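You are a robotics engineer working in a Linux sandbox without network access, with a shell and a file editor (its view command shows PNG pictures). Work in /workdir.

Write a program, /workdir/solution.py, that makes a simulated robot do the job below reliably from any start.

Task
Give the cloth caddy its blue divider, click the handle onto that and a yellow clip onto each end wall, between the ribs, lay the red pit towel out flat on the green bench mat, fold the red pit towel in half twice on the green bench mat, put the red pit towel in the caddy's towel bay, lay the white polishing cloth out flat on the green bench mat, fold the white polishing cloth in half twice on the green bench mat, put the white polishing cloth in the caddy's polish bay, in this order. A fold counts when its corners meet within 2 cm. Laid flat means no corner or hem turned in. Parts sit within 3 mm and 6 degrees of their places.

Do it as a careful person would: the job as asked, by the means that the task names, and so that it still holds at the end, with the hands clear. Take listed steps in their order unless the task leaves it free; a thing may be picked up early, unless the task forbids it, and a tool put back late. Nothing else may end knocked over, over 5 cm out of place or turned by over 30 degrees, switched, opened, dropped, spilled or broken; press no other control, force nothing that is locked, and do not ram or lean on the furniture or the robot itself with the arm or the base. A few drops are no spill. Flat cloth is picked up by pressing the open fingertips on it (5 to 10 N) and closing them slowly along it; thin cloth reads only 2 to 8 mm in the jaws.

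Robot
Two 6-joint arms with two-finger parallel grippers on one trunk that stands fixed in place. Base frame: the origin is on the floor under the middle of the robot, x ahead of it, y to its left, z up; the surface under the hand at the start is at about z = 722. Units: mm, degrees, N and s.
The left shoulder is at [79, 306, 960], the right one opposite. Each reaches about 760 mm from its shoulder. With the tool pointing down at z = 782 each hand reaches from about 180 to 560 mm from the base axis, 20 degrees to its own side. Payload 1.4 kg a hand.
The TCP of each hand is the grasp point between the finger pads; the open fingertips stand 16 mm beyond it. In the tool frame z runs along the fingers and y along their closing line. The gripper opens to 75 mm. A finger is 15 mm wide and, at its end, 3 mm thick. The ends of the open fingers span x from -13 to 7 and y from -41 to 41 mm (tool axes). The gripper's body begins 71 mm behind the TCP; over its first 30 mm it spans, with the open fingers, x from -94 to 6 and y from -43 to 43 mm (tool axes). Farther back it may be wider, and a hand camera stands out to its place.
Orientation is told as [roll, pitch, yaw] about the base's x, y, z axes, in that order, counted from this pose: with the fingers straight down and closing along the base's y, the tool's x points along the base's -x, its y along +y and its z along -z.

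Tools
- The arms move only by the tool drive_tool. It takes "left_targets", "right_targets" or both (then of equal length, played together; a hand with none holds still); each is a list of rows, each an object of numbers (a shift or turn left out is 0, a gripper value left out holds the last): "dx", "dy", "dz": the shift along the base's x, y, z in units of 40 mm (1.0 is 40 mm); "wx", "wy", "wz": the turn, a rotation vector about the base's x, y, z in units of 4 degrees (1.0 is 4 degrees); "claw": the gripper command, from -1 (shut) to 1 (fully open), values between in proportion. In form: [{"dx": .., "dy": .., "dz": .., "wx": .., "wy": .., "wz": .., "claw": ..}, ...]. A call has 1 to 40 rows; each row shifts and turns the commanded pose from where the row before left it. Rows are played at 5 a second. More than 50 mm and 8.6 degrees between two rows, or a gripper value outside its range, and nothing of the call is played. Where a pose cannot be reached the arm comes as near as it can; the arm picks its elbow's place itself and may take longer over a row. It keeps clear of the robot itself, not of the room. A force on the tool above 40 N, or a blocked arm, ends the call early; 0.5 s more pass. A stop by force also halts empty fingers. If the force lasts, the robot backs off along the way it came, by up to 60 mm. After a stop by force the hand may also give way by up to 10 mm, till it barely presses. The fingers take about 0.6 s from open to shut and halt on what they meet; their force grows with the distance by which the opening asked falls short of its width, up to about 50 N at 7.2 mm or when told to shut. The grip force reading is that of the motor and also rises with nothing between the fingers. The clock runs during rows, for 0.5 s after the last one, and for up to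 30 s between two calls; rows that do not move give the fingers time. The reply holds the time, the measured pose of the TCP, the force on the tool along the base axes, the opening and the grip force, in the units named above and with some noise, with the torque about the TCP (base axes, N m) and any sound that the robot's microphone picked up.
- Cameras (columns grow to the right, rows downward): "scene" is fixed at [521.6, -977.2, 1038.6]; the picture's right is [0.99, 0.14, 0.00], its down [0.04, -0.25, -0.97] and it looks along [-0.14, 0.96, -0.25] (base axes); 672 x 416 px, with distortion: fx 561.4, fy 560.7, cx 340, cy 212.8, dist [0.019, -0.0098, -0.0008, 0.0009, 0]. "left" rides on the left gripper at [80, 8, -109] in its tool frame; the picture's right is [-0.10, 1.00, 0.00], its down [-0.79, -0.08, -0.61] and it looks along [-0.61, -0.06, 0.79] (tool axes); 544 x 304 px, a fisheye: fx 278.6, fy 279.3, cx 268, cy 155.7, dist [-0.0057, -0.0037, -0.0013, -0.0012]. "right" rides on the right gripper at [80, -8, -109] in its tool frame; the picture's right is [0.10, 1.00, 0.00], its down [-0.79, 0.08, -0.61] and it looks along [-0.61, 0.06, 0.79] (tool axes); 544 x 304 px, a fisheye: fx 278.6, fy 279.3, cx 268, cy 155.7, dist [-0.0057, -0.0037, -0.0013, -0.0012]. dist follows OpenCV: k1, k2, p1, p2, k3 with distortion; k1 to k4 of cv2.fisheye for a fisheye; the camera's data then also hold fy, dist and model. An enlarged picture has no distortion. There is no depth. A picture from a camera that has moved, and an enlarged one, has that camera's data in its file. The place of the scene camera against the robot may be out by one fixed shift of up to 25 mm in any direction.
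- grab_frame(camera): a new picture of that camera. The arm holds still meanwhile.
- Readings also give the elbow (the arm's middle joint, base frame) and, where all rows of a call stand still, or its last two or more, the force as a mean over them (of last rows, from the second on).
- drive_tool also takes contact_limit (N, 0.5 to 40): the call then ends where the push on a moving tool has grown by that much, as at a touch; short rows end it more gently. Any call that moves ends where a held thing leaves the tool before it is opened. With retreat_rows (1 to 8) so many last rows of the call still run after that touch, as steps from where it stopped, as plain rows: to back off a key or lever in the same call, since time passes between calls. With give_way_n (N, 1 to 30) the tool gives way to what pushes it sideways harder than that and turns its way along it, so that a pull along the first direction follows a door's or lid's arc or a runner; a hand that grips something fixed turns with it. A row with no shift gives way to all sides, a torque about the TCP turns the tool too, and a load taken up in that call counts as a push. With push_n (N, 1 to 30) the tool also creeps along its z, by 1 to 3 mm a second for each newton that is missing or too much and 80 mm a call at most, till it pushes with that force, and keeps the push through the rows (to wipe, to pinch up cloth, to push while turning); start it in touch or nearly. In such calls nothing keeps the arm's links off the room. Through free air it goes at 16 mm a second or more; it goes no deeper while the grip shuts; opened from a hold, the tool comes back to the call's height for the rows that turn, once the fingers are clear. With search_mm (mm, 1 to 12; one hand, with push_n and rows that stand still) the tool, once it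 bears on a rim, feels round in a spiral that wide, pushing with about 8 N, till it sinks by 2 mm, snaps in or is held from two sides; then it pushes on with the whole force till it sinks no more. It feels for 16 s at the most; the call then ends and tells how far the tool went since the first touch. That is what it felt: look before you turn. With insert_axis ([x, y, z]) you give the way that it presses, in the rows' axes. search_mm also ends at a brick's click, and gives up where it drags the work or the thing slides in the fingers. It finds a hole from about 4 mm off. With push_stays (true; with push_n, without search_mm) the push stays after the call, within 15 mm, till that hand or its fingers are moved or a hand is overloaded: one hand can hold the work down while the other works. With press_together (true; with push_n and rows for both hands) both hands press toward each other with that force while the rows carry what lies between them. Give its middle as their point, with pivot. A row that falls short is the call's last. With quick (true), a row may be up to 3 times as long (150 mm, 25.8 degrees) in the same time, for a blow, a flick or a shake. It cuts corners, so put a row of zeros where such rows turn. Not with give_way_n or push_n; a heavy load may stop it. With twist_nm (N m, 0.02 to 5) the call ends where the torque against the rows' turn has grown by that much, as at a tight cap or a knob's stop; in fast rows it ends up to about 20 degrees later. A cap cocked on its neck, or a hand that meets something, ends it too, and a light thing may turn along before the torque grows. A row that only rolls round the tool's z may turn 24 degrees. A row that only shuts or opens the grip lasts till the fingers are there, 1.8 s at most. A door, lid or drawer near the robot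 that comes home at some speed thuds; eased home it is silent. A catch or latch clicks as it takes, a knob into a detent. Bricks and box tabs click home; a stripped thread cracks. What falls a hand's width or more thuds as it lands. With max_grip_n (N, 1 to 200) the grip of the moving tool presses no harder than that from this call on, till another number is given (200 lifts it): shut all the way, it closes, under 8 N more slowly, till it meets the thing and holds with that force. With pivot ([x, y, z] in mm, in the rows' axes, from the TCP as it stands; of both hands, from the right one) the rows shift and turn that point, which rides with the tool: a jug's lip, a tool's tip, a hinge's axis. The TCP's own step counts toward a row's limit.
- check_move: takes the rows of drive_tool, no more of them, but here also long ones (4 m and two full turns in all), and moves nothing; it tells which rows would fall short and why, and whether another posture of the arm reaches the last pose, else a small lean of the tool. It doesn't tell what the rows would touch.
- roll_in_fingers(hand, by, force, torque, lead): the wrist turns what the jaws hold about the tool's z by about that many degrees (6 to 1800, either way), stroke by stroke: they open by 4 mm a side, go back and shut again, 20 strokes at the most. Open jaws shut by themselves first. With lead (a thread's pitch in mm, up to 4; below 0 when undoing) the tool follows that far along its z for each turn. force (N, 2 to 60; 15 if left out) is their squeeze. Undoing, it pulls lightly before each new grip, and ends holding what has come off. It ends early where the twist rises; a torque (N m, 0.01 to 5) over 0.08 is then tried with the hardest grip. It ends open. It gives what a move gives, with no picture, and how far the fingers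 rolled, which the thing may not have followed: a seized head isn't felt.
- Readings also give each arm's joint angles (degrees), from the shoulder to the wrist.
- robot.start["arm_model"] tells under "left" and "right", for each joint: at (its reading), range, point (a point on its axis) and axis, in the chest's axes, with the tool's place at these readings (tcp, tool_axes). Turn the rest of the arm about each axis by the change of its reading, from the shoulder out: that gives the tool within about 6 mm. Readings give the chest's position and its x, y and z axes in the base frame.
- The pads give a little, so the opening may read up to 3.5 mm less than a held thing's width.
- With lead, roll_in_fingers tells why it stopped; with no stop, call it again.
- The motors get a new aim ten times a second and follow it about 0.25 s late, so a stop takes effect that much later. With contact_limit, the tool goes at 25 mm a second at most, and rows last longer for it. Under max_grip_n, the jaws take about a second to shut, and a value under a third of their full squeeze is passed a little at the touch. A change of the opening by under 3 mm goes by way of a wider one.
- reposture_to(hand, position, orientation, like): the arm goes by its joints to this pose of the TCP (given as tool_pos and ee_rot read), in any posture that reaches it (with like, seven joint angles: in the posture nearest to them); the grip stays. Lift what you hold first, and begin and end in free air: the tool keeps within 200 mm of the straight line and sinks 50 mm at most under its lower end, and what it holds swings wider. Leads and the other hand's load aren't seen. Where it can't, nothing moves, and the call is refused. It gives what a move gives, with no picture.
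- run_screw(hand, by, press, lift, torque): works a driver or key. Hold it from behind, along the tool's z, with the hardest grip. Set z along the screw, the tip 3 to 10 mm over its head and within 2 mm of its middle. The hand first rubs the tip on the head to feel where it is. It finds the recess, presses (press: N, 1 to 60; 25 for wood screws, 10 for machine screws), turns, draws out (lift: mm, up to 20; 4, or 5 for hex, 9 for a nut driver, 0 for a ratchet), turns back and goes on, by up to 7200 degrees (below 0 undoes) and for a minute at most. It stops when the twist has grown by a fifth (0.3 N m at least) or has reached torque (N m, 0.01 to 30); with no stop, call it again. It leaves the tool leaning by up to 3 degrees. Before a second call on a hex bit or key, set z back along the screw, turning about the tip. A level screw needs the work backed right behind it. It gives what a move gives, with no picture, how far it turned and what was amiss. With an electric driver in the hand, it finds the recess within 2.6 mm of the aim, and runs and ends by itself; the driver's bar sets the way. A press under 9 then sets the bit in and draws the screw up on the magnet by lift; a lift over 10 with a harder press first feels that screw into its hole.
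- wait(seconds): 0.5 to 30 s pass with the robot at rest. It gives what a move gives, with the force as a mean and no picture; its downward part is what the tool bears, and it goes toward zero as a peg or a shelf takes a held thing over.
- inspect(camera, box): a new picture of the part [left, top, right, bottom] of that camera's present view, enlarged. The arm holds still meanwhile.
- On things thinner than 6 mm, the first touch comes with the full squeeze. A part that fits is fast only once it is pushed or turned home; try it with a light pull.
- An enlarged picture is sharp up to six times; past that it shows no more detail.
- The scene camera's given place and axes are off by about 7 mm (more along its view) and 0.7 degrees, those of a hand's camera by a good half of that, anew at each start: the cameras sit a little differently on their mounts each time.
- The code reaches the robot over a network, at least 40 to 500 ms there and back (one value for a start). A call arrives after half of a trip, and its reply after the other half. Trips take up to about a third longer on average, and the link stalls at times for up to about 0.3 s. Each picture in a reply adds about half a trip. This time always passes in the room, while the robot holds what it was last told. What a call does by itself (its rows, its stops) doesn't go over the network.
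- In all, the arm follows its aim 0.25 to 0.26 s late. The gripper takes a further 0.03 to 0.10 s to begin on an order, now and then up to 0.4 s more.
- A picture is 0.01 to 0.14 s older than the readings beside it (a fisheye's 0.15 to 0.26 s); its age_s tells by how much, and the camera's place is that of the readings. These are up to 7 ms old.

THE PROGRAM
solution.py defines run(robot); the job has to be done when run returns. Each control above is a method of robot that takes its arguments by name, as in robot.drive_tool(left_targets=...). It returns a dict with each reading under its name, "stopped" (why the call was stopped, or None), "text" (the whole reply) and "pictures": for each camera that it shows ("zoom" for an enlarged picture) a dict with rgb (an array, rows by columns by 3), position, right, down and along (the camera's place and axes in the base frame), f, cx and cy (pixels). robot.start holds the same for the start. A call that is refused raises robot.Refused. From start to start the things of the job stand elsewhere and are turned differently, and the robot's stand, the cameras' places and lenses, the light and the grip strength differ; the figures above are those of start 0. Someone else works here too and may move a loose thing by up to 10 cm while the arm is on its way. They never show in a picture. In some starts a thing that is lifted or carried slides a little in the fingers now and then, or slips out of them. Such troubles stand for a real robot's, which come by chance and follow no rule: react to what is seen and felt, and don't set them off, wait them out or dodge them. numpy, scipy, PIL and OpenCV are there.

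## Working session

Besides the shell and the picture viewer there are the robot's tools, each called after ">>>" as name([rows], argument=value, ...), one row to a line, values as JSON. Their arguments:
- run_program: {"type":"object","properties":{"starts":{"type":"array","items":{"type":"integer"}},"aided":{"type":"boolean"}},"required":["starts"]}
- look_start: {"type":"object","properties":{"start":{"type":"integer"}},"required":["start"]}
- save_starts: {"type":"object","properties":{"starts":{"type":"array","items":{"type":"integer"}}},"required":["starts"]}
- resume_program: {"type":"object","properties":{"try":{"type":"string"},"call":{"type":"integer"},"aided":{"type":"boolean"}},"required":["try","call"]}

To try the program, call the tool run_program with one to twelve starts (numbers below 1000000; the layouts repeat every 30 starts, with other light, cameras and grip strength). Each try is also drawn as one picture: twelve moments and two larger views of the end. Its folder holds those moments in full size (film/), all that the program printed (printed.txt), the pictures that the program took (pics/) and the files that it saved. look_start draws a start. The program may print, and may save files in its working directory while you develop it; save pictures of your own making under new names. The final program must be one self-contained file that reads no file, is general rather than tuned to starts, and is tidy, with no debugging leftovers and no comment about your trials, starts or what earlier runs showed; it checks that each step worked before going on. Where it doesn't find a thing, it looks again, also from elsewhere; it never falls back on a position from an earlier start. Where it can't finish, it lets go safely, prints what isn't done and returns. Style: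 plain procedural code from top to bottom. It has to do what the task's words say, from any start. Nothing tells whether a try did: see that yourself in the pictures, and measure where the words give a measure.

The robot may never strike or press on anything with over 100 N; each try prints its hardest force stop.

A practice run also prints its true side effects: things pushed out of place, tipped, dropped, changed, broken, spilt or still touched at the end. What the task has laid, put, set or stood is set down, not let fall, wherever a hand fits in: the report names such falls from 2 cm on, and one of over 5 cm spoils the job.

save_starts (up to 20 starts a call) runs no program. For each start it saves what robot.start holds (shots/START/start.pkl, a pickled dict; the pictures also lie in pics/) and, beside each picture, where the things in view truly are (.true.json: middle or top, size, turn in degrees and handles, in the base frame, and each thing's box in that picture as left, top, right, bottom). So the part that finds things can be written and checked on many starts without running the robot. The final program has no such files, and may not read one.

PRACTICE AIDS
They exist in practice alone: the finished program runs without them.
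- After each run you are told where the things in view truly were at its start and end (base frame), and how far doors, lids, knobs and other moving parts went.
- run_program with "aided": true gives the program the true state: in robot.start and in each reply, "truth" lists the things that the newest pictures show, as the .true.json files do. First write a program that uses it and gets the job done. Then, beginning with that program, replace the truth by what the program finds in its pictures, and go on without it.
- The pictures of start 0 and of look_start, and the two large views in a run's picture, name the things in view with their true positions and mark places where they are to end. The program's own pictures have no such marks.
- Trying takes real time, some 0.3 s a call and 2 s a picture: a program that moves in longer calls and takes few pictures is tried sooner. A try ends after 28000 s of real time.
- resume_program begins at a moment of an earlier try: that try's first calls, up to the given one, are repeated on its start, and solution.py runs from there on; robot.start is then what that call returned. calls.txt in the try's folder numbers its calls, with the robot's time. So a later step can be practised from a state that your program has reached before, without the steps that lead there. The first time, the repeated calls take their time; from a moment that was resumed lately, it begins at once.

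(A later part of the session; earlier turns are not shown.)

```bash
cd /workdir && ls src && wc -l src/*.py && for s in 164 175 156 179 183; do echo "=== $s"; grep -E "=====|STACK (before|stowed|fold|seen)|HEMS|Error" runs/026_start$s/printed.txt | cut -c1-220 | head -40; done
```

```text
a_motion.py
b_vision.py
c_parts.py
d_cloth.py
dbg.py
e10.py
e11.py
e12.py
e13.py
e14.py
e15.py
e16.py
e2.py
e3.py
e4.py
e5.py
e6.py
e7.py
e8.py
e9.py
p0_base.py
y_begin.py
z_run.py
   471 src/a_motion.py
   426 src/b_vision.py
   571 src/c_parts.py
  1046 src/d_cloth.py
   121 src/dbg.py
    52 src/e10.py
    62 src/e11.py
    65 src/e12.py
    63 src/e13.py
    28 src/e14.py
    10 src/e15.py
    40 src/e16.py
    92 src/e2.py
    30 src/e3.py
     6 src/e4.py
    27 src/e5.py
    25 src/e6.py
    55 src/e7.py
    63 src/e8.py
    18 src/e9.py
    98 src/p0_base.py
    12 src/y_begin.py
    38 src/z_run.py
  3419 total
=== 164
=== 175
=== 156
=== 179
=== 183
```

```bash
cd /workdir && cat src/d_*.py
```

```text
# ---------------------------------------------------------------- seeing cloth

CELL = 1.5  # the size of a pixel in a cloth's map
PATIENCE = 2000.0  # after so many seconds no cloth is laid out anew
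EAST, NORTH = np.array([1.0, 0.0, 0.0]), np.array([0.0, 1.0, 0.0])
# Layer: how high one layer lies. Shadow: the contrast at a layer's edge. Aim: how far beyond the middle each hand pinches for the
# first fold. Skew: where the bottom corners should lie from the top ones after it, since thick layers shift in the second fold.
# Bite: how far the flap of the second fold unrolls beyond the fingertips. Fold, lift: the edge pinches for that fold and for stowing.
TOWEL = {'name': 'red pit towel', 'colour': 'red', 'bay': 'towel', 'side': 260.0, 'layer': 6.0, 'springy': True, 'shadow': 0.08,
         'aim': (-5, -11), 'skew': [[-8, -7], [3, -7]], 'bite': 55,
         'fold': {'along': 56, 'depth': 56, 'rise': 8.4, 'shift': 1.3, 'force': 8},
         'lift': {'along': 32, 'depth': 56, 'rise': 16.8, 'shift': 1, 'force': 8}}
POLISHER = {'name': 'white polishing cloth', 'colour': 'white', 'bay': 'polish', 'side': 258.0, 'layer': 2.0, 'springy': False, 'shadow': 0.04,
            'aim': (-2, -9), 'skew': [[0, -2], [2, -2]], 'bite': 43,
            'fold': {'along': 56, 'depth': 56, 'rise': 4.5, 'shift': 1, 'force': 8},
            'lift': {'along': 56, 'depth': 42, 'rise': 7, 'shift': 1, 'force': 7, 'order': [1, 0, 3, 2]}}


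def on_mat(x, y, height=0.0):
    return place(frame('mat'), [x, y, MAT_TOP + height])


def work_spot():
    """The place on the mat for the middle of an open cloth, where both hands reach it best."""
    return on_mat(np.clip(418 - frame('mat')[0][0], -24, 24), 8)


def cloth_evidence(view, cloth, grid):
    """Above zero where the line of sight to a point of a grid meets the cloth."""
    evidence = sample(tint(view, cloth['colour']), project(view, grid))
    behind = sight_crossing(view, grid, TABLE)
    evidence[local(frame('mat'), behind)[..., 0] < -MAT[0] / 2 - 28] = -1
    evidence[over_caddy(view, grid, RIM, 9) | over_caddy(view, grid, TABLE, 7)] = -1
    if cloth['colour'] == 'white':
        evidence[sample(np.float32(cover(view, place(S['holder'][0], box_corners(S['holder'][1])))), project(view, grid)) > 0] = -1
    return evidence


def map_cloth(view, cloth, centre):
    """The cloth as a view shows it from above: its outline, its area and each point's depth inside it. None if it isn't there."""
    grid = ground(centre, 330, CELL)
    evidence = cloth_evidence(view, cloth, grid)
    wood = np.uint8((sample(tint(view, 'wood'), project(view, grid)) > 0) | (sample(tint(view, 'green'), project(view, grid)) > 0))
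    wood = cv2.morphologyEx(wood, cv2.MORPH_OPEN, np.ones((7, 7)))
    if not wood.any():
        return None
    bench = cv2.fillConvexPoly(np.zeros_like(wood), cv2.convexHull(cv2.findNonZero(wood)), 1)
    mask = cv2.morphologyEx(np.uint8(evidence > 0) * bench, cv2.MORPH_OPEN, cv2.getStructuringElement(cv2.MORPH_CROSS, (3, 3)))
    contours = cv2.findContours(cv2.morphologyEx(mask, cv2.MORPH_CLOSE, np.ones((5, 5))), cv2.RETR_EXTERNAL, cv2.CHAIN_APPROX_NONE)[0]
    contour = max(contours, key=cv2.contourArea, default=None)
    if contour is None or cv2.contourArea(contour) * CELL ** 2 < 0.1 * cloth['side'] ** 2:
        return None
    mask = cv2.drawContours(np.zeros_like(mask), [contour], 0, 1, -1)
    outline = grid[contour[::-1, 0, 1], contour[::-1, 0, 0]]
    outline = (np.roll(outline, 1, 0) + 2 * outline + np.roll(outline, -1, 0)) / 4
    run = np.r_[0, np.cumsum(length(np.diff(outline, axis=0)))]
    outline = np.column_stack([np.interp(np.arange(run[-1]), run, axis) for axis in outline.T])
    unseen = cv2.dilate(np.uint8(np.isnan(evidence)), np.ones((5, 5)))
    light = cv2.GaussianBlur(np.log(np.nan_to_num(sample(view['rgb'].sum(2), project(view, grid))) + 10), (0, 0), 0.7)
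    return {'grid': grid, 'depth': cv2.distanceTransform(mask, cv2.DIST_L2, 5) * CELL, 'outline': outline, 'view': view,
            'creases': cv2.morphologyEx(light, cv2.MORPH_BLACKHAT, np.ones((7, 7))),
            'middle': grid[mask > 0].mean(0), 'open': mask.sum() * (CELL / cloth['side']) ** 2, 'whole': (unseen & mask).sum() < 12}


def depth_at(shape, points):
    cells = np.clip(((points - shape['grid'][0, 0])[..., :2] / CELL).round().astype(int), 0, len(shape['grid']) - 1)
    return shape['depth'][cells[..., 1], cells[..., 0]]


def see_cloth(cloth, near, layers=1):
    """Maps the cloth from above with the right camera, searching the bench for it if need be."""
    for centre in [near, on_mat(70, -250), on_mat(0, 0), on_mat(230, -120), on_mat(-60, -280)]:
        shape = None
        for height in (435 - 45 * layers, 420, 460):
            park('left')
            travel('right', sight_pose('right', centre, height, slant=0.13 if layers == 1 else 0.2), 75)
            stagger()
            view = look('right', BELOW)
            loosen('mat', 0.5)
            locate(view, 7, ('mat',), 0.4)
            shape = map_cloth(view, cloth, at_height(centre, MAT_TOP + 1 + layers * cloth['layer'] / 2))
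            if not shape or shape['whole'] and length((shape['middle'] - centre) * FLAT) < 110:
                break
            centre = at_height(shape['middle'], MAT_TOP)
        if shape:
            note_shape(cloth, shape)
            return shape
    raise RuntimeError(f"the {cloth['name']} was not found")


def bends(outline, reach):
    """By how much the outline turns at each point, judged over a length to either side."""
    before, after = outline - np.roll(outline, reach, 0), np.roll(outline, -reach, 0) - outline
    return wrap(bearing(after.T) - bearing(before.T))


def cloth_tips(shape):
    """The outline's points, each with how much it looks like one of the cloth's own corners, from 0 to 1."""
    outline = shape['outline']
    near, far = bends(outline, 8), bends(outline, 26)
    strength, found = near + far, []
    for index in np.argsort(-strength):
        if strength[index] < 65 or len(found) == 7:
            break
        if all(abs(wrap(index - tip['index'], len(outline))) > 24 for tip in found):
            creases = shape['creases'][(length(shape['grid'] - outline[index]) < 50) & (shape['depth'] > 5)]
            roughness = np.sqrt(creases @ creases / (len(creases) + 1))
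            odds = np.exp(0.063 * min(near[index], 85) - 0.02 * abs(far[index] - 90) - 5) / (roughness + 0.01) ** 0.65
            found.append({'index': index, 'point': outline[index], 'likeness': odds / (1 + odds),
                          'inward': unit(outline[index - 26] + outline[(index + 26) % len(outline)] - 2 * outline[index])})
    return found


def four_sides(shape, ahead=EAST):
    """The corners of the four-sided figure that best follows the outline, and how far the outline strays from it.

    Facing ahead, the corners run: far left, near left, near right, far right."""
    outline = shape['outline']
    corners = np.c_[cv2.boxPoints(cv2.minAreaRect(np.float32(outline[:, :2]))), [MAT_TOP] * 4]
    corners = corners[np.argsort(bearing((corners - corners.mean(0)).T))]
    corners = max((np.roll(corners, shift, 0) for shift in range(4)), key=lambda order: unit(order[0] - order[1]) @ ahead)
    for _ in range(3):
        ways = np.roll(corners, -1, 0) - corners
        across = np.cross(unit(ways)[:, None], outline - corners[:, None])[..., 2]
        along = ((outline - corners[:, None]) * ways[:, None]).sum(2) / length(ways)[:, None] ** 2
        lines = []
        for side in range(4):
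            points = outline[(np.abs(across).argmin(0) == side) & (np.abs(along[side] - 0.5) < 0.42), :2]
            if len(points) < 10:
                return corners, np.inf
            dx, dy, x, y = cv2.fitLine(np.float32(points), cv2.DIST_HUBER, 0, 0.01, 0.01)[:, 0]
            lines.append([dy, -dx, dx * y - dy * x])
        crossings = np.cross(np.roll(lines, 1, 0), lines).astype(float)
        if np.abs(crossings[:, 2]).min() < 0.5:
            return corners, np.inf
        corners = np.c_[crossings[:, :2] / crossings[:, 2:], [MAT_TOP] * 4]
    blunt = length((outline - corners[:, None]) * FLAT).min(1).max()
    return corners, max(np.abs(across).min(0).max(), 0.7 * blunt)


def outermost(shape, corners):
    """The points of the outline that reach farthest toward the corners of a four-sided figure."""
    outward = unit(corners - np.roll(corners, 1, 0)) + unit(corners - np.roll(corners, -1, 0))
    return shape['outline'][(shape['outline'] @ outward.T).argmax(0)]


def sides_of(corners):
    return length(np.roll(corners, -1, 0) - corners)


def look_closer(shape, point, radius):
    """An enlarged picture of the cloth round a point, from where the right hand stands. It is taken again while it is washed out."""
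    ray, lens, views = local(compose(tool('right'), S['mount']['right']), point), S['lens'], []
    half = lens['f'] * np.arctan(radius / length(ray))
    x, y = np.clip([lens['cx'], lens['cy']] + lens['f'] * np.arctan2(length(ray[:2]), ray[2]) * unit(ray[:2]), [half, 8], [543 - half, 295])
    while len(views) < 4 and (not views or views[-1][0] > 247):
        view = look('right', [int(x - half), int(y - 8), int(x + half), int(y + 8)])
        views.append((np.percentile(np.nan_to_num(sample(view['rgb'].mean(2), project(view, shape['grid'])))[shape['depth'] > 0], 70), view))
    return min(views, key=lambda taken: taken[0])[1]


def border_of(colours, inward):
    """For rows of colours that cross from the mat onto cloth, the column where the cloth begins. Inward: about how far in each one lies."""
    red, green, _ = np.median(colours[np.abs(inward - 6) < 2], 0) + np.median(colours[np.abs(inward + 6) < 2], 0)
    outside = np.where(np.abs(inward) > 7, inward < 0, colours[..., 0] * green < colours[..., 1] * red)
    return np.cumsum(outside - 0.5, 1).argmax(1)


def top_edge(view, shape, cloth, start, end, most):
    """Follows a side of folded cloth counterclockwise. Gives points of the outline, and of the top layer's edge: the innermost clear shadow."""
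    along, depths = unit(end - start), np.arange(-36, 70, 0.5)
    line = start + np.arange(6, length(end - start) - 5)[:, None] * along
    grid = line[:, None] + depths[:, None] * np.cross(UP, along)
    colours = cv2.blur(np.nan_to_num(sample(view['rgb'], project(view, grid))), (1, 5))[2::4]
    border = depths[border_of(colours, depths - depths[(depth_at(shape, grid[2::4]) > 0).argmax(1), None])]
    inset, light = depths - border[:, None], cv2.GaussianBlur(np.log(colours @ np.float32([2, 0, 1]) + 30), (7, 1), 1)
    sharp, soft = (np.roll(light, -span, 1) - np.roll(light, span, 1) for span in (3, 9))
    trough = 2 * np.roll(cv2.morphologyEx(light, cv2.MORPH_BLACKHAT, np.ones((1, 21))), 3, 1) + (inset > 6)
    steps = np.clip(np.minimum(sharp - np.maximum(soft, 0) / 3, trough) / cloth['shadow'], -0.3, 1) - inset / 300 - np.maximum(inset - most, 0) / 25
    scores = cv2.blur(cv2.dilate(np.where(inset < 2.5, 0.4 * (inset > -1.5), steps), np.ones((1, 5))), (3, 1))
    share, curves = np.linspace(0, 1, len(border)), np.mgrid[-24:58:1.0, -24:58:1.0, -9:10:1.5].reshape(3, -1).T  # both ends and the bow
    curves = curves[(np.abs(curves[:, 0] - curves[:, 1]) < 8 + len(border)) & (np.abs(curves[:, 2]) < len(border) / 6)]
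    paths = curves @ [1 - share, share, 4 * share * (1 - share)]
    totals = scores[np.arange(len(border)), (2 * (paths - depths[0])).round().astype(int)].mean(1) - np.abs(curves[:, 2]) / 250
    totals += (totals > 0.6) & ((paths - paths[totals.argmax()]).mean(1) > 6)
    return [line[2::4] + np.outer(path, np.cross(UP, along)) for path in (border, np.maximum(border, paths[totals.argmax()]))]


def hems(view, shape, cloth, ahead):
    """The top and the bottom hem of cloth folded once, each as its right and its left corner. Ahead: from the fold to the hems.

    Where the top half hides the bottom hem, that is placed by the length of cloth left for it."""
    corners = four_sides(shape, ahead)[0] + 1.5 * cloth['layer'] * UP
    pose = (corners[0] + corners[3]) / 2, yaw(bearing(corners[0] - corners[3]) - 90)
    border, reaches, margins = local(pose, shape['outline']), [], []
    excess = np.maximum(np.ptp(border[:, :2], axis=0) * [2, 1] - cloth['side'], 0)
    outline, edge = local(pose, top_edge(view, shape, cloth, corners[3], corners[0], excess[0] + 16))
    ends = np.percentile(border[border[:, 0] > -70, 1], [2, 98])
    for y in ends + [20, -20]:
        near = np.argsort(np.abs(edge[:, 1] - y))[:5]
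        reaches.append(np.median(edge[near, 0]))
        shown, width = np.median((outline - edge)[near, 0]), reaches[-1] - border[np.abs(border[:, 1] - y) < 8, 0].min()
        margins.append(shown if shown > 2 else min(0, cloth['side'] - cloth['layer'] - 2 * width))
    sides = [local(pose, top_edge(view, shape, cloth, corners[side], corners[side + 1], excess[1] + 6))[..., 1] for side in (0, 2)]
    shown = sum(np.median((outer - inner)[part]) for (outer, inner), part in zip(sides, (slice(4, 14), slice(-14, -4))))
    slip = 0.16 * (margins[0] - margins[1]) + np.clip(shown, -excess[1] - 1, excess[1] + 1)
    top = np.c_[reaches, ends - [min(slip, 0), max(slip, 0)], [0, 0]]
    return place(pose, top), place(pose, top + np.c_[margins, [slip, slip], [0, 0]])


def loose_corners(view, shape, cloth, way):
    """Of cloth folded twice: the top layer's corner, and the two points beside it where the layers below reach farthest."""
    corners = four_sides(shape, way)[0] + (3 * cloth['layer'] + 4) * UP
    pose = corners[3], yaw(bearing(way))
    side = local(pose, top_edge(view, shape, cloth, corners[3] + 85 * unit(corners[2] - corners[3]), corners[3] + 10 * unit(corners[2] - corners[3]), 30))
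    end = local(pose, top_edge(view, shape, cloth, corners[3], corners[3] + 50 * unit(corners[0] - corners[3]), 40))
    top = np.zeros(3)
    for _ in range(3):
        top[0] = np.interp(top[1] + 4, end[1, :, 1], end[1, :, 0])
        top[1] = np.interp(top[0] - 4, side[1, :, 0], side[1, :, 1])
    outline = local(pose, shape['outline'])
    outline = outline[(outline[:, 0] > top[0] - 6) & (outline[:, 1] < top[1] + 30)]
    return place(pose, [top, *outline[(outline @ np.array([[1, -0.4, 0], [0.4, -1, 0]]).T).argmax(0)]] if len(outline) else [top] * 3)


def edge_crosses(view, cloth, corner, way):
    """Whether the sharp edge of a layer shows on folded cloth within its top corner, away from where it was pinched."""
    behind, inward = np.mgrid[8:86:0.5, 8:68:0.5]
    grid = at_height(corner, MAT_TOP + 4 * cloth['layer']) + inward[..., None] * np.cross(UP, way) - behind[..., None] * way
    light = cv2.GaussianBlur(np.log(np.nan_to_num(sample(view['rgb'], project(view, grid))) @ np.float32([2, 0, 1]) + 30), (0, 0), 1)
    sharp, soft = (cv2.morphologyEx(light, cv2.MORPH_GRADIENT, np.ones((span, span))) for span in (4, 13))
    return np.percentile((sharp - soft / 3)[behind > np.clip(inward, 14, 36)], 99) > cloth['shadow']


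# ---------------------------------------------------------------- holding cloth
< truncated lines 236-773 >
...  elif length(shape['middle'] - work_spot()) > 210:
            pull_in(cloth, shape)
            near, before = (2 * near + shape['middle']) / 3, 0
        else:
            drag_out(cloth, shape)
            before = 0
        shape = see_cloth(cloth, near)
    raise RuntimeError(f"the {cloth['name']} would not lie flat")


# ---------------------------------------------------------------- folding and stowing

def top_pinches(hand, point, jaws, inward):
    """The ways to pinch up a ridge at a point, with the jaws closing about along a line. A leaning hand reaches in farther."""
    found = []
    for off in range(-20, 21, 10):
        half = yaw(off) @ jaws * 28
        for touch in touches(hand, point - half, point + half):
            shift = 8 * touch['pose'][1][:, 2] * FLAT
            found.append(dict(touch, pose=shifted(touch['pose'], shift), balls=touch['balls'] + shift + 1.2 * half,
                              cost=touch['cost'] + (off / 12) ** 2, inward=inward, shift=0))
    return found


def edge_point(shape, point, inward):
    """Where a line through a point enters the cloth's outline."""
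    edge = shape['outline'][np.abs((shape['outline'] - point) @ np.cross(inward, UP)) < 32]
    return point + inward * np.percentile((edge - point) @ inward, 25) if len(edge) else point


def first_fold(cloth, shape, middle, way):
    """Pinches up both ends of the open cloth's middle line, lifts till the halves hang together, and lays them down along a way.

    Tells whether the hands got hold of it."""
    corners = outermost(shape, four_sides(shape)[0])
    ends = np.array([corners[0] + corners[1], corners[2] + corners[3]]) / 2
    line, options = unit(ends[0] - ends[1]), []
    ahead, swing = np.cross(line, UP), yaw(wrap(bearing(way) + 90 - bearing(line), 180))
    for hand, end, beyond, inset in zip(SIDE, ends, cloth['aim'], (9, 11)):
        inward = -SIDE[hand] * line
        point = at_height(edge_point(shape, end + beyond * ahead, inward) + inset * inward, MAT_TOP + cloth['layer'])
        options.append(top_pinches(hand, point, ahead, inward))
    pinches = best_pair(*options)[1]
    if not pinches or not pinch_up(pinches, True):
        return False
    half, drop = length(tips('left') - tips('right')) / 2 + 0.5, cloth['side'] / 2 - pinches[0]['gap'] / 2 + 4
    lead = middle + way * (drop - cloth['side'] / 4) + (8 + 2 * cloth['layer']) * UP
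    shift_hands(SIDE, (drop - 10) * UP, 22)
    if lay({pinch['hand']: (lead + SIDE[pinch['hand']] * half * swing @ line, swing @ pinch['pose'][1]) for pinch in pinches}, way, drop + 3, 60):
        note_held('placed', pinches)
        drop_cloth(list(SIDE), 22 + 2 * cloth['layer'], 30 * way)
    return True


def square_up(cloth, middle, ahead):
    """Draws the top hem of the once folded cloth onto the bottom one. Gives the map and both hems, or None if their corners won't meet."""
    for attempt in range(5):
        shape = see_cloth(cloth, middle + 30 * ahead, 2)
        if not 0.44 < shape['open'] < 0.66 or four_sides(shape, ahead)[1] > 40 or sides_of(four_sides(shape, ahead)[0])[3] < 220:
            return None
        top, bottom = hems(look_closer(shape, shape['middle'] + 45 * ahead, 160), shape, cloth, ahead)
        note_hems(cloth, top, bottom, shape)
        along = unit(top[1] - top[0])
        out = np.cross(along, UP)
        strokes = (bottom - top) * FLAT - np.dot(cloth['skew'], [out, along])
        if length(strokes).max() < 8.5 + 2 * attempt and length(bottom - top).max() < 17:
            return shape, top, bottom
        if attempt < 4:
            back, astray = strokes @ out < -4, length(strokes) > min(7, length(strokes).max() - 1)
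            starts = top + np.outer([14, -14], along) - np.outer(np.where(back, 80, 16), out) + 0.5 * cloth['layer'] * UP
            strokes = strokes + 3 * unit(strokes) if cloth['springy'] else strokes * (1 - 0.3 * back[:, None])
            draw_along(starts[astray], strokes[astray], 1.8)
    return None


def edge_pinches(hand, point, inward, style):
    """The ways to pinch up all layers at a point of the outline: one fingertip stands on the mat, the other on the cloth."""
    outer, inner = at_height(point - 6 * inward, MAT_TOP), at_height(point + style['depth'] * inward, MAT_TOP + style['rise'])
    return [dict(touch, inward=inward, **style) for touch in touches(hand, inner, outer)]


def comb(cloth, end, way):
    """Sweeps the open fingertips just over folded cloth toward a point of its loose end, which lays over what still stands up."""
    start, half = at_height(end - 60 * way, MAT_TOP + 4 * cloth['layer'] + 8), 36 * np.cross(UP, way)
    touch = cheapest(cloth, touches('right', start - half, start + half))
    plan('right', raised(touch['pose'], 45), touch['gap'])
    hover('right', touch['pose'], 14)
    play()
    dip('right', tips('right')[2] - start[2], 2)
    shift_hands(['right'], 62 * way, 10)
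    shift_hands(['right'], 50 * UP, 25)
    play()


def fold_over(cloth, shape, way):
    """Pinches up both layers at one end of the strip and carries them over to the other end. Tells whether it got that far."""
    corners, _ = four_sides(shape, way)
    moving, staying, along = unit(corners[1] - corners[2]), unit(corners[0] - corners[3]), cloth['fold']['along']
    start, target = edge_point(shape, corners[2] + along * moving, way), edge_point(shape, corners[3] + (along - 6 + cloth['layer']) * staying, -way)
    way = unit(target - start)
    twist = np.clip(wrap(bearing(staying) - bearing(moving - 2 * (moving @ way) * way)), -8, 8)
    pinch = cheapest(cloth, edge_pinches('right', start, way, cloth['fold']))
    if not pinch_up([pinch], True):
        return False
    start = at_height(tips('right'), MAT_TOP + 6)
    end = at_height(target - cloth['bite'] * way, MAT_TOP + 22 + 2 * cloth['layer'])
    for angle in np.radians([30, 60, 90, 120, 150, 180]):
        share = (1 - np.cos(angle)) / 2
        carry_cloth({'right': (start + share * (end - start) + 0.37 * length(end - start) * np.sin(angle) * UP,
                               yaw(twist * share) @ turn(np.cross(UP, way) * 50 * share) @ upright(pinch['pose'][1]))}, 20)
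    if not carried(['right']):
        return False
    note_held('placed', [pinch], tips('right') - end)
    drop_cloth(['right'], away=40 * way)
    note_stack(cloth, 'fold')
    if not cloth['springy']:
        comb(cloth, target - (along - 54) * staying, way)
    return True


def widest(points):
    return length(points[..., None, :] - points[..., None, :, :]).max(axis=(-1, -2))


def drawn(cloth, stack, strokes):
    """Where the four corners of a stack, from the bottom up, come to lie after strokes on its top: the lower layers follow in part."""
    follows = [0, 0.6, 0.9, 1] if cloth['springy'] else np.clip(length(strokes)[..., None] / 45, [0, 0.1, 0.2, 1], [0, 0.1, 0.8, 1])
    return stack + np.array(follows)[..., None] * strokes[..., None, :]


def close_up(cloth, way, below):
    """Draws the flap of the twice folded cloth over the two corners below it. Gives the map and how far apart the four corners lie."""
    inward, strokes, stack = np.cross(UP, way), ground(np.zeros(3), 50, 2).reshape(-1, 3), None
    strokes = strokes[strokes @ way > -7 if cloth['springy'] else length(strokes) < 21]
    for attempt in range(4):
        shape = see_cloth(cloth, at_height(below[0] + 56 * (inward - way), MAT_TOP), 4)
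        corners, stray = four_sides(shape, way)
        if not 0.22 < shape['open'] < 0.33 or stray > 16:
            return shape, np.inf
        view = look_closer(shape, (corners[3] + shape['middle']) / 2, 95)
        top, end, side = loose_corners(view, shape, cloth, way) * FLAT
        if edge_crosses(view, cloth, top, way):
            return shape, np.inf
        below = below if stack is None else drawn(cloth, stack, top - stack[3])[:2]
        third = end if ((end - below) @ way).min() > 3 else top + np.clip((end - top) @ way, 0, 6 + 2 * cloth['layer']) * way
        stack, gap = np.array([*below, third, top]), widest(np.array([*below, top, end, side]))
        stroke = strokes[np.argmin(widest(drawn(cloth, stack, strokes)) + 0.12 * length(strokes))]
        note_stack(cloth, 'seen', shape, np.r_[stack, [end, side]], gap, stroke)
        if gap < 15 + attempt or attempt == 3 or widest(drawn(cloth, stack, stroke)) > widest(stack) - 3:
            break
        start = top + 34 * inward - (26 if stroke @ way > -4 else 60) * way
        draw_along([at_height(start, MAT_TOP + 3.5 * cloth['layer'])], stroke + 2 * cloth['springy'] * unit(stroke), 1.5)
    return shape, gap


def fold_twice(cloth, shape):
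    """Folds the flat cloth in half twice. Gives its map and how far apart its corners lie then."""
    away, way = frame('mat')[1][:, 0], -frame('mat')[1][:, 1]
    middle = on_mat(np.clip(410 - frame('mat')[0][0], -60, 25), 8)
    note_fold(cloth)
    for _ in range(2) if first_fold(cloth, shape, middle, away) else ():
        strip = square_up(cloth, middle, -away)
        if not strip:
            break
        shape, top, bottom = strip
        note_stack(cloth, 'strip')
        if fold_over(cloth, shape, way):
            return close_up(cloth, way, np.array([bottom[1] - 0.8 * cloth['layer'] * way, top[1] - (2 + cloth['layer'] / 2) * way]) * FLAT)
    return see_cloth(cloth, middle), np.inf


def lay_and_fold(cloth):
    """Lays the cloth flat and folds it, afresh until its corners meet. Gives its map."""
    shape = see_cloth(cloth, on_mat(70, -250))
    for limit in (18.5, 19, 19, 20, 20, 22):
        shape, gap = fold_twice(cloth, lay_flat(cloth, shape))
        if gap < limit:
            print(f"The {cloth['name']} is folded; its corners measure {gap:.0f} mm apart, give or take 5.")
            return shape
        if shape['open'] < 0.7:
            drag_out(cloth, shape, on_mat(-120, -160))
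            shape = see_cloth(cloth, work_spot())
    raise RuntimeError(f"the corners of the {cloth['name']} would not meet")


def stow(cloth, shape, way, bay):
    """Pinches up the folded cloth by its loose edges and lays it into its bay. Way: from the last fold to the loose edges."""
    corners = four_sides(shape, way)[0][cloth['lift'].get('order', [0, 1, 2, 3])]
    middle, options, thickness = corners.mean(0), [], 4 * cloth['layer']
    inward = unit(corners[1] + corners[2] - corners[0] - corners[3])
    for hand in SIDE:
        found = edge_pinches(hand, edge_point(shape, corners[3] + cloth['lift']['along'] * unit(corners[0] - corners[3]), inward), inward, cloth['lift'])
        for side in (1, -1):
            for pinch in sorted((pinch for pinch in found if pinch['side'] == side), key=lambda pinch: pinch['cost'])[:4:3]:
                for quarter in (0, 90, -90, 180):
                    swing = yaw(quarter + wrap(bearing(frame('caddy')[1][:, 0]) - bearing(corners[0] - corners[1]), 90))
                    end = bay + swing @ ((pinch['inner'] - middle) * FLAT) + (12 + 0.5 * cloth['lift'].get('high', 0) + 0.7 * thickness) * UP, swing @ pinch['pose'][1]
                    if length(turn_vector(leaning(hand, *end)[1] @ end[1].T)) < 50:
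                        poses, cost = roomy({hand: end}, 50, False)
                        cost += length(turn_vector(end[1].T @ poses[hand][1]) * [1, 1, 2]) / 3
                        options.append((cost + abs(quarter) / 30 + 3 * pinch['cost'], pinch, end, -swing @ inward))
    if not options:
        raise RuntimeError(f"the folded {cloth['name']} lies out of reach")
    cost, pinch, (point, rotation), onward = min(options, key=lambda option: option[0])
    if not pinch_up([pinch]):
        return
    hand = pinch['hand']
    drop = ((corners - tips(hand)) @ inward).max()
    point, top = point + np.clip((pinch['inner'] - tips(hand)) @ inward, -5, 12) * onward, TABLE + drop + 110
    note('stow', cost, hand, onward, drop)
    shift_hands([hand], 0.8 * drop * UP + 0.3 * drop * inward, 20)
    shift_hands([hand], (top - place(goal(hand), TIP)[2]) * UP)
    carry_cloth({hand: (at_height(point - onward * (drop - 25), top), rotation)}, 28)
    if not carried([hand]):
        return
    for back, height, step in ((drop - 25, drop + 40, 20), (drop + 6, drop + 12, 14), (drop - 30, drop - 16, 14), (-6, 0, 14)):
        carry_cloth({hand: (at_height(point - onward * back, max(FLOOR + height, point[2])), rotation)}, step)
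    play()
    smooth_out(pinch, onward, FLOOR + 6 + cloth['lift'].get('high', 0) + 0.5 * thickness, 0, cloth['lift'].get('share', 0.25))


def see_bay(cloth):
    """Looks into the cloth's bay. Gives the share of its floor that the cloth covers, and the points of its rim that the cloth hangs over."""
    park('right')
    travel('left', sight_pose('left', bay_of(cloth), 290, slant=0.1), 75)
    stagger()
    view = look('left', BELOW)
    loosen('caddy', 3)
    locate(view, 20, least=0.35)
    bay, axes = bay_of(cloth), frame('caddy')[1]
    shows = tint(view, cloth['colour']) > 0
    if cloth['colour'] == 'white':  # it is warmer and brighter than the caddy
        rgb = cv2.blur(view['rgb'], (5, 5))
        looks = np.dstack([(rgb[..., 0] - rgb[..., 2]) / (rgb.mean(2) + 10), rgb.mean(2)])
        caddy = looks[shows & cover(view, place(frame('caddy'), box_corners([170, 178, 44], [-BAY[cloth['bay']], 0, TABLE + 22])))]
        shows &= (looks > np.median(caddy, 0) * [1, 1.1] + [0.05, 0]).all(2)
    shows = cv2.morphologyEx(np.float32(shows), cv2.MORPH_OPEN, np.ones((9, 9)))
    grid = ground(np.zeros(3), 92, 4) @ axes.T
    beyond = np.abs(grid @ axes).max(2)
    rim = (bay + (RIM - FLOOR) * UP + grid)[beyond > 90]
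    note_bay(view, shows, rim)
    return np.nanmean(sample(shows, project(view, bay + 3 * cloth['layer'] * UP + grid))[beyond < 82]), rim[sample(shows, project(view, rim[None]))[0] > 0.5]


def bay_of(cloth):
    return place(frame('caddy'), [BAY[cloth['bay']], 0, FLOOR])


def settle(cloth):
    """Draws the stowed cloth off the rim of its bay, where it hangs over that. Tells whether it lies in the bay."""
    for attempt in range(4):
        share, over = see_bay(cloth)
        note('bay', share, len(over))
        if share < 0.15 or len(over) < 4 or attempt == 3:
            break
        inward = unit((bay_of(cloth) - over.mean(0)) * FLAT)
        draw_along([bay_of(cloth) - 20 * inward + 3.5 * cloth['layer'] * UP], 32 * inward, 3)
    if share >= 0.15 and len(over) > 30:
        raise RuntimeError(f"the {cloth['name']} hangs out of its bay")
    return share >= 0.15


def put_away(cloth):
    """Lays a cloth out, folds it and puts it into its bay. If it doesn't get there, begins again."""
    for _ in range(3):
        stow(cloth, lay_and_fold(cloth), -frame('mat')[1][:, 1], bay_of(cloth))
        note_stack(cloth, 'stowed')
        if settle(cloth):
            return
    raise RuntimeError(f"the {cloth['name']} could not be put into its bay")


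# ---------------------------------------------------------------- the job
```

```bash
cd /workdir && sed -n 234,520p src/d_cloth.py
```

```text
# ---------------------------------------------------------------- holding cloth

def obstacles():
    return caddy_walls() + fitted_parts() + [S['holder']]


def camera_room(hand, pose):
    """How far the hand's camera stays from a slope that rises to the handle. Under that it could hook the divider out."""
    x, y, z = local(frame('caddy'), place(compose(pose, S['mount'][hand]), [0, 0, -15]))
    return z - FLOOR - 89 + np.hypot(max(-x - 18, 0), max(abs(y) - 47, 0))


def strain(hand, pose, shape, boxes):
    """A cost that grows as a pose nears the arm's limits, the robot's trunk or a thing on the bench. Also gives the arm's balls."""
    balls, points = balls_at(hand, pose), place(pose, shape)
    room = min(clearance(points, boxes), camera_room(hand, pose)) if points[:, 2].min() < TABLE + 95 else 99
    spare = reserve(hand, pose)
    if spare < -20:
        spare -= length(pose_at(hand, joints_for(hand, pose))[0] - pose[0])
    return max(0, 3 - spare) ** 2 + max(0, 14 - trunk_room(balls)) ** 2 + 4 * max(0, 7 - room) ** 2, balls


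def crowding(left, right):
    return (np.maximum(0, 26 - arms_apart(left, right)) ** 3).sum(axis=(-1, -2)) ** (2 / 3) / 3


def upper_hand(hand, gap):
    points = hand_points(hand, gap)
    return np.vstack([points[points[:, 2] < 2][::2], points[points[:, 0] > 60]])


def touches(hand, inner, outer):
    """The ways to set the open fingertips down on two points, each with its cost."""
    gap, found = length(outer - inner) - 3, []
    shape, boxes = upper_hand(hand, gap), obstacles()
    for side in (1, -1):
        across = side * unit(outer - inner)
        down = unit(across * across[2] - UP)
        for tilt in (0, 12, 22, 30, 36, 40, 44, 48, 52, -12, -24):
            rotation = turn(-tilt * across) @ np.column_stack([np.cross(across, down), across, down])
            pose = (inner + outer) / 2 - rotation @ TIP, rotation
            if reserve(hand, pose) > -6:
                cost, balls = strain(hand, pose, shape, boxes)
                if cost < 90:
                    found.append({'hand': hand, 'inner': inner, 'outer': outer, 'side': side, 'pose': pose, 'gap': gap,
                                  'cost': cost / 20 + max(tilt, -2 * tilt) / 30, 'balls': balls + (inner - outer) * [0.6, 0.6, 0]})
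    return found


def best_pair(lefts, rights):
    """The cheapest pinch for each hand such that the arms stay apart, and their cost."""
    if not lefts or not rights:
        return np.inf, None
    lefts, rights = (sorted(found, key=lambda pinch: pinch['cost'])[:70] for found in (lefts, rights))
    balls, costs = np.array([pinch['balls'] for pinch in rights]), np.array([pinch['cost'] for pinch in rights])
    gaps = np.array([arms_apart(pinch['balls'], balls).min(axis=(1, 2)) for pinch in lefts])
    costs = np.where(gaps > 12, (np.maximum(0, 45 - gaps) / 14) ** 2 + costs + [[pinch['cost']] for pinch in lefts], np.inf)
    left, right = np.unravel_index(costs.argmin(), costs.shape)
    return costs.min(), [lefts[left], rights[right]] if costs.min() < np.inf else None


def roomy(ends, gap=24, now=True):
    """Poses with the fingertips at the given points, turned from the given rotations as far as makes room. Also gives the strain left."""
    poses = {hand: leaning(hand, *ends[hand]) for hand in ends}
    shapes, boxes = {hand: upper_hand(hand, max(gap, S['claw'][hand])) for hand in ends}, obstacles()
    states = {hand: strain(hand, poses[hand], shapes[hand], boxes) if hand in ends else (0, balls_at(hand, goal(hand) if now else parking(hand))) for hand in SIDE}
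    cost = states['left'][0] + states['right'][0] + crowding(states['left'][1], states['right'][1])
    for _ in range(30):
        best = cost - 2, None, None
        for hand in ends if cost > 4 else ():
            for axis in np.r_[np.eye(3), -np.eye(3)]:
                pose = pivoted(poses[hand], ends[hand][0], 4 * axis)
                trial = dict(states, **{hand: strain(hand, pose, shapes[hand], boxes)})
                total = trial['left'][0] + trial['right'][0] + crowding(trial['left'][1], trial['right'][1])
                if total < best[0]:
                    best = total, dict(poses, **{hand: pose}), trial
        if not best[1]:
            break
        cost, poses, states = best
    return poses, cost


def carry_cloth(ends, step=35, claw=None, push=None):
    """Queues straight moves of the fingertips to points; each hand takes up the given rotation as nearly as it can."""
    last, _ = roomy(ends)
    count = max(rows_needed(hand, last[hand], step) for hand in ends)
    longest = max(len(queue) for queue in S['queue'].values())
    for hand in ends:
        pause(hand, longest - len(S['queue'][hand]))
    for rest in range(count, 0, -1):
        poses = last if rest == 1 else roomy({hand: (((rest - 1) * place(goal(hand), TIP) + ends[hand][0]) / rest,
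                                                     pose_at(hand, ((rest - 1) * S['goal'][hand] + joints_for(hand, last[hand])) / rest)[1]) for hand in ends})[0]
        for hand, pose in poses.items():
            pose = raised(pose, max(0, -4 - camera_room(hand, pose)))
            plan(hand, pose, None if claw is None else S['claw'][hand] + (claw - S['claw'][hand]) / rest, rows=1,
                 push=None if push is None else S['push'][hand] + (push - S['push'][hand]) / rest)


def shift_hands(hands, shift, step=35, **options):
    carry_cloth({hand: (place(goal(hand), TIP) + shift, goal(hand)[1]) for hand in hands}, step, **options)


def has_cloth(hand):
    return 1.3 < opening(hand) < 30 and S['reply'][hand + '_grasp_force'] > 4


def approach(pinches):
    """Brings the open hands over their pinches, and a hand that has none out of the way. Tells whether they got there."""
    poses = {pinch['hand']: pinch['pose'] for pinch in pinches}
    apart = {hand: pivoted(raised(pose, 105), arm_base(hand), 7 * SIDE[hand] * (len(poses) - 1) * UP) for hand, pose in poses.items()}
    ends = {hand: (place(pose, TIP), pose[1]) for hand, pose in apart.items()}
    above = roomy(ends)[0] if len(ends) == 2 else {hand: leaning(hand, *end) for hand, end in ends.items()}
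    for pinch in pinches:
        travel(pinch['hand'], above[pinch['hand']], pinch['gap'])
    for hand in SIDE.keys() - poses.keys():
        park(hand)
    stagger()
    for height, step in ((66, 30), (26, 22), (12, 8)):
        carry_cloth({hand: (place(pose, TIP) + height * UP, pose[1]) for hand, pose in poses.items()}, step)
    plan_together({hand: raised(pose, 10) for hand, pose in poses.items()})
    return play()


def press_on(pinches, exact):
    """Queues setting the fingertips down on the cloth, from just over their places."""
    for pinch in pinches:
        hand, pose = pinch['hand'], pinch['pose']
        if exact:
            hover(hand, pose, 9)
            line_up(hand, pose, tolerance=1.1)
        else:
            plan(hand, shifted(pose, 0.6 * (place(pose, TIP) - tips(hand)).clip(-6, 6) * FLAT), rows=2)
    for pinch in pinches:
        hand, level = pinch['hand'], place(pinch['pose'], TIP)[2]
        if exact:
            dip(hand, tips(hand)[2] - level, 2)
        plan(hand, raised(goal(hand), 0.6 * (MAT_TOP - level)), rows=2, push=-pinch.get('force', 6) * UP)


def pinch_up(pinches, exact=False):
    """Presses the open fingertips on the cloth, closes them along it and lifts a little. Tells whether every hand has cloth."""
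    todo = pinches if approach(pinches) else []
    for again in range(2) if todo else ():
        if again:
            todo = [dict(pinch, force=9, pose=shifted(pinch['pose'], 5 * pinch['inward'])) for pinch in todo]
            for pinch in todo:
                plan(pinch['hand'], claw=min(75, pinch['gap'] + 14), rows=2)
                plan(pinch['hand'], raised(pinch['pose'], 22), rows=2)
            play()
        press_on(todo, exact)
        for pinch in todo:
            hand = pinch['hand']
            plan(hand, shifted(goal(hand), pinch['shift'] * (pinch['inner'] - pinch['outer']) * FLAT / 2), 0, rows=int(3 + todo[0]['gap'] / 8))
            pause(hand, 2)
        play()
        note_pinch('shut', todo)
        for pinch in todo:
            relax(pinch['hand'])
            plan(pinch['hand'], raised(goal(pinch['hand']), 16), rows=2)
        play()
        note_pinch('lifted', todo)
        todo = [pinch for pinch in pinches if not has_cloth(pinch['hand'])]
        if not todo:
            return True
    drop_cloth([pinch['hand'] for pinch in pinches])
    return False


def drop_cloth(hands, gap=26, away=np.zeros(3)):
    """Opens hands that hold cloth close over the bench, brushes the pinched-up ridge over along a way, and lifts them."""
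    for hand in hands:
        plan(hand, claw=max(gap, opening(hand) + 14 * has_cloth(hand)), rows=2)
        pause(hand, 1)
    shift_hands(hands, 0.7 * away, 10)
    shift_hands(hands, 0.3 * away + 14 * UP, 12)
    for _ in range(3):
        shift_hands(hands, 50 * UP, 26, claw=max(gap, 44))
        if play():
            break


def put_back(hands):
    """Lowers whatever cloth hangs from the hands onto the mat and lets go."""
    middle = np.mean([tips(hand) for hand in hands], 0)
    holding = np.mean([tips(hand) for hand in hands if has_cloth(hand)] or [middle], 0)
    shift_hands(hands, at_height(work_spot() + [-40, 0, 0], max(middle[2], MAT_TOP + 200)) - (middle + holding) / 2, 25)
    play()
    shift_hands(hands, (MAT_TOP + 45 - min(tips(hand)[2] for hand in hands)) * UP, 25)
    play()
    drop_cloth(hands, 40)


def carried(hands):
    """Runs the queued carrying. If it is cut short, sets the cloth down on the mat and tells so."""
    if play():
        return True
    put_back(hands)
    return False


def upright(rotation):
    """The rotation with its lean taken out."""
    return turn(unit(np.cross(rotation[:, 2], -UP)) * np.degrees(np.arccos(np.clip(-rotation[2, 2], -1, 1)))) @ rotation


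def lay(ends, way, drop, drag):
    """Lays cloth that hangs by a drop down along a way, so that the fingertips end as given (point, rotation)."""
    for back, height, step in ((drop + drag, drop + 30, 35), (drop + drag, drop + 16, 5), (drop + drag - 60, drop - 22, 22), (30, 42, 26), (0, 0, 16)):
        carry_cloth({hand: (at_height(point - way * back, max(MAT_TOP + height, point[2])), rotation) for hand, (point, rotation) in ends.items()}, step)
    return carried(list(ends))


def smooth_out(pinch, way, level, force, share):
    """Undoes a pinch that has been brought just over its place: the fingers open along the cloth while the hand goes on by a share of that."""
    hand, gap = pinch['hand'], min(75, pinch['gap'] + 6)
    note_held('placed', [pinch])
    carry_cloth({hand: (at_height(place(goal(hand), TIP), level), goal(hand)[1])}, 7, push=-force * UP)
    out = goal(hand)[1][:, 1] * pinch['side'] * FLAT
    shift_hands([hand], (out - 2 * min(0, out @ way) * way) * share * gap, 5, claw=gap)
    shift_hands([hand], 5 * UP, push=np.zeros(3))
    drop_cloth([hand], gap)


# ---------------------------------------------------------------- laying cloth out flat

def pinch_point(shape, target, across, margin):
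    """The point nearest to a target at which both open fingertips stand on the cloth, or None."""
    points = ground(at_height(target, MAT_TOP), 39 + length(across), CELL).reshape(-1, 3)
    points = points[np.minimum(depth_at(shape, points + across), depth_at(shape, points - across)) >= margin]
    return points[length(points - target).argmin()] if len(points) else None


def tip_pinches(hand, shape, tip, margin=7):
    """The ways for a hand to pinch up a tip of the cloth. The jaws close along a hem: a pinch along the diagonal kinks a corner."""
    found = []
    for angle in range(-75, 91, 15):
        across = yaw(angle) @ tip['inward'] * 23
        point = pinch_point(shape, tip['point'], across, margin)
        for pinch in [] if point is None else touches(hand, point + across, point - across):
            found.append(dict(pinch, tip=tip['point'], inward=tip['inward'], shift=min(1, 1.4 * np.cos(np.radians(angle))),
                              cost=pinch['cost'] + (length(point - tip['point']) - 5) / 15 + max(0, 30 - abs(angle)) / 8))
    return found


def cheapest(cloth, pinches):
    if not pinches:
        raise RuntimeError(f"the {cloth['name']} lies out of reach")
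    return min(pinches, key=lambda pinch: pinch['cost'])


def pull_in(cloth, shape):
    """Draws the cloth's nearest corner onto the mat, where the left hand reaches it."""
    pinch = cheapest(cloth, [dict(pinch, cost=pinch['cost'] - 5 * tip['likeness'] - pinch['shift'] + length(tip['point'] - on_mat(0, 400)) / 25)
                             for tip in cloth_tips(shape) for pinch in tip_pinches('right', shape, tip)])
    target = on_mat(np.clip(local(frame('mat'), pinch['inner'])[0] / 2 - 65, -80, 50), 20, 14)
    way = unit((target - pinch['inner']) * FLAT)
    rotation = yaw(np.clip(wrap(bearing(way) - bearing(-pinch['inward'])), -60, 60)) @ upright(pinch['pose'][1])
    if pinch_up([pinch]):
        shift_hands(['right'], 25 * UP + 25 * way)
        carry_cloth({'right': (target - 30 * way + 15 * UP, rotation)}, 30)
        carry_cloth({'right': (target, rotation)}, 16)
        if carried(['right']):
            smooth_out(pinch, way, MAT_TOP + 3, 2, 0.5)


def drag_out(cloth, shape, corner=None):
    """Lifts the cloth by one tip with the right hand and trails it out across the mat. A corner hangs lowest and lands first.

    Given a corner of folded cloth, it pinches well inside of that, where only the top layer comes up."""
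    tips_seen = cloth_tips(shape) if corner is None else sorted(cloth_tips(shape), key=lambda tip: length(tip['point'] - corner))[:1]
    pinch = cheapest(cloth, [dict(pinch, cost=pinch['cost'] - 4 * tip['likeness'] - pinch['shift'] - length(tip['point'] - shape['middle']) / 25)
                             for tip in tips_seen for pinch in tip_pinches('right', shape, tip, 7 if corner is None else 22)])
    if corner is not None:
        pinch.update(pose=raised(pinch['pose'], cloth['layer'] / shape['open']), force=3.5)
    if not pinch_up([pinch]):
        return
    way = frame('mat')[1] @ yaw(-38)[:, 0]
    rotation = yaw(wrap(bearing(way) - bearing(pinch['inward']), 180)) @ upright(pinch['pose'][1])
    carry_cloth({'right': (at_height((pinch['tip'] + shape['middle']) / 2, MAT_TOP + 290), upright(pinch['pose'][1]))})
    if lay({'right': (work_spot() + 175 * way + 18 * UP, rotation)}, way, 1.41 * cloth['side'] - 50, 10):
        drop_cloth(['right'], 36, 22 * way)


def hem_merit(cloth, shape, tips_seen, first, second):
    """How likely two tips are to be the ends of one hem, and how clean and long that is."""
    count, apart = len(shape['outline']), length(first['point'] - second['point'])
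```

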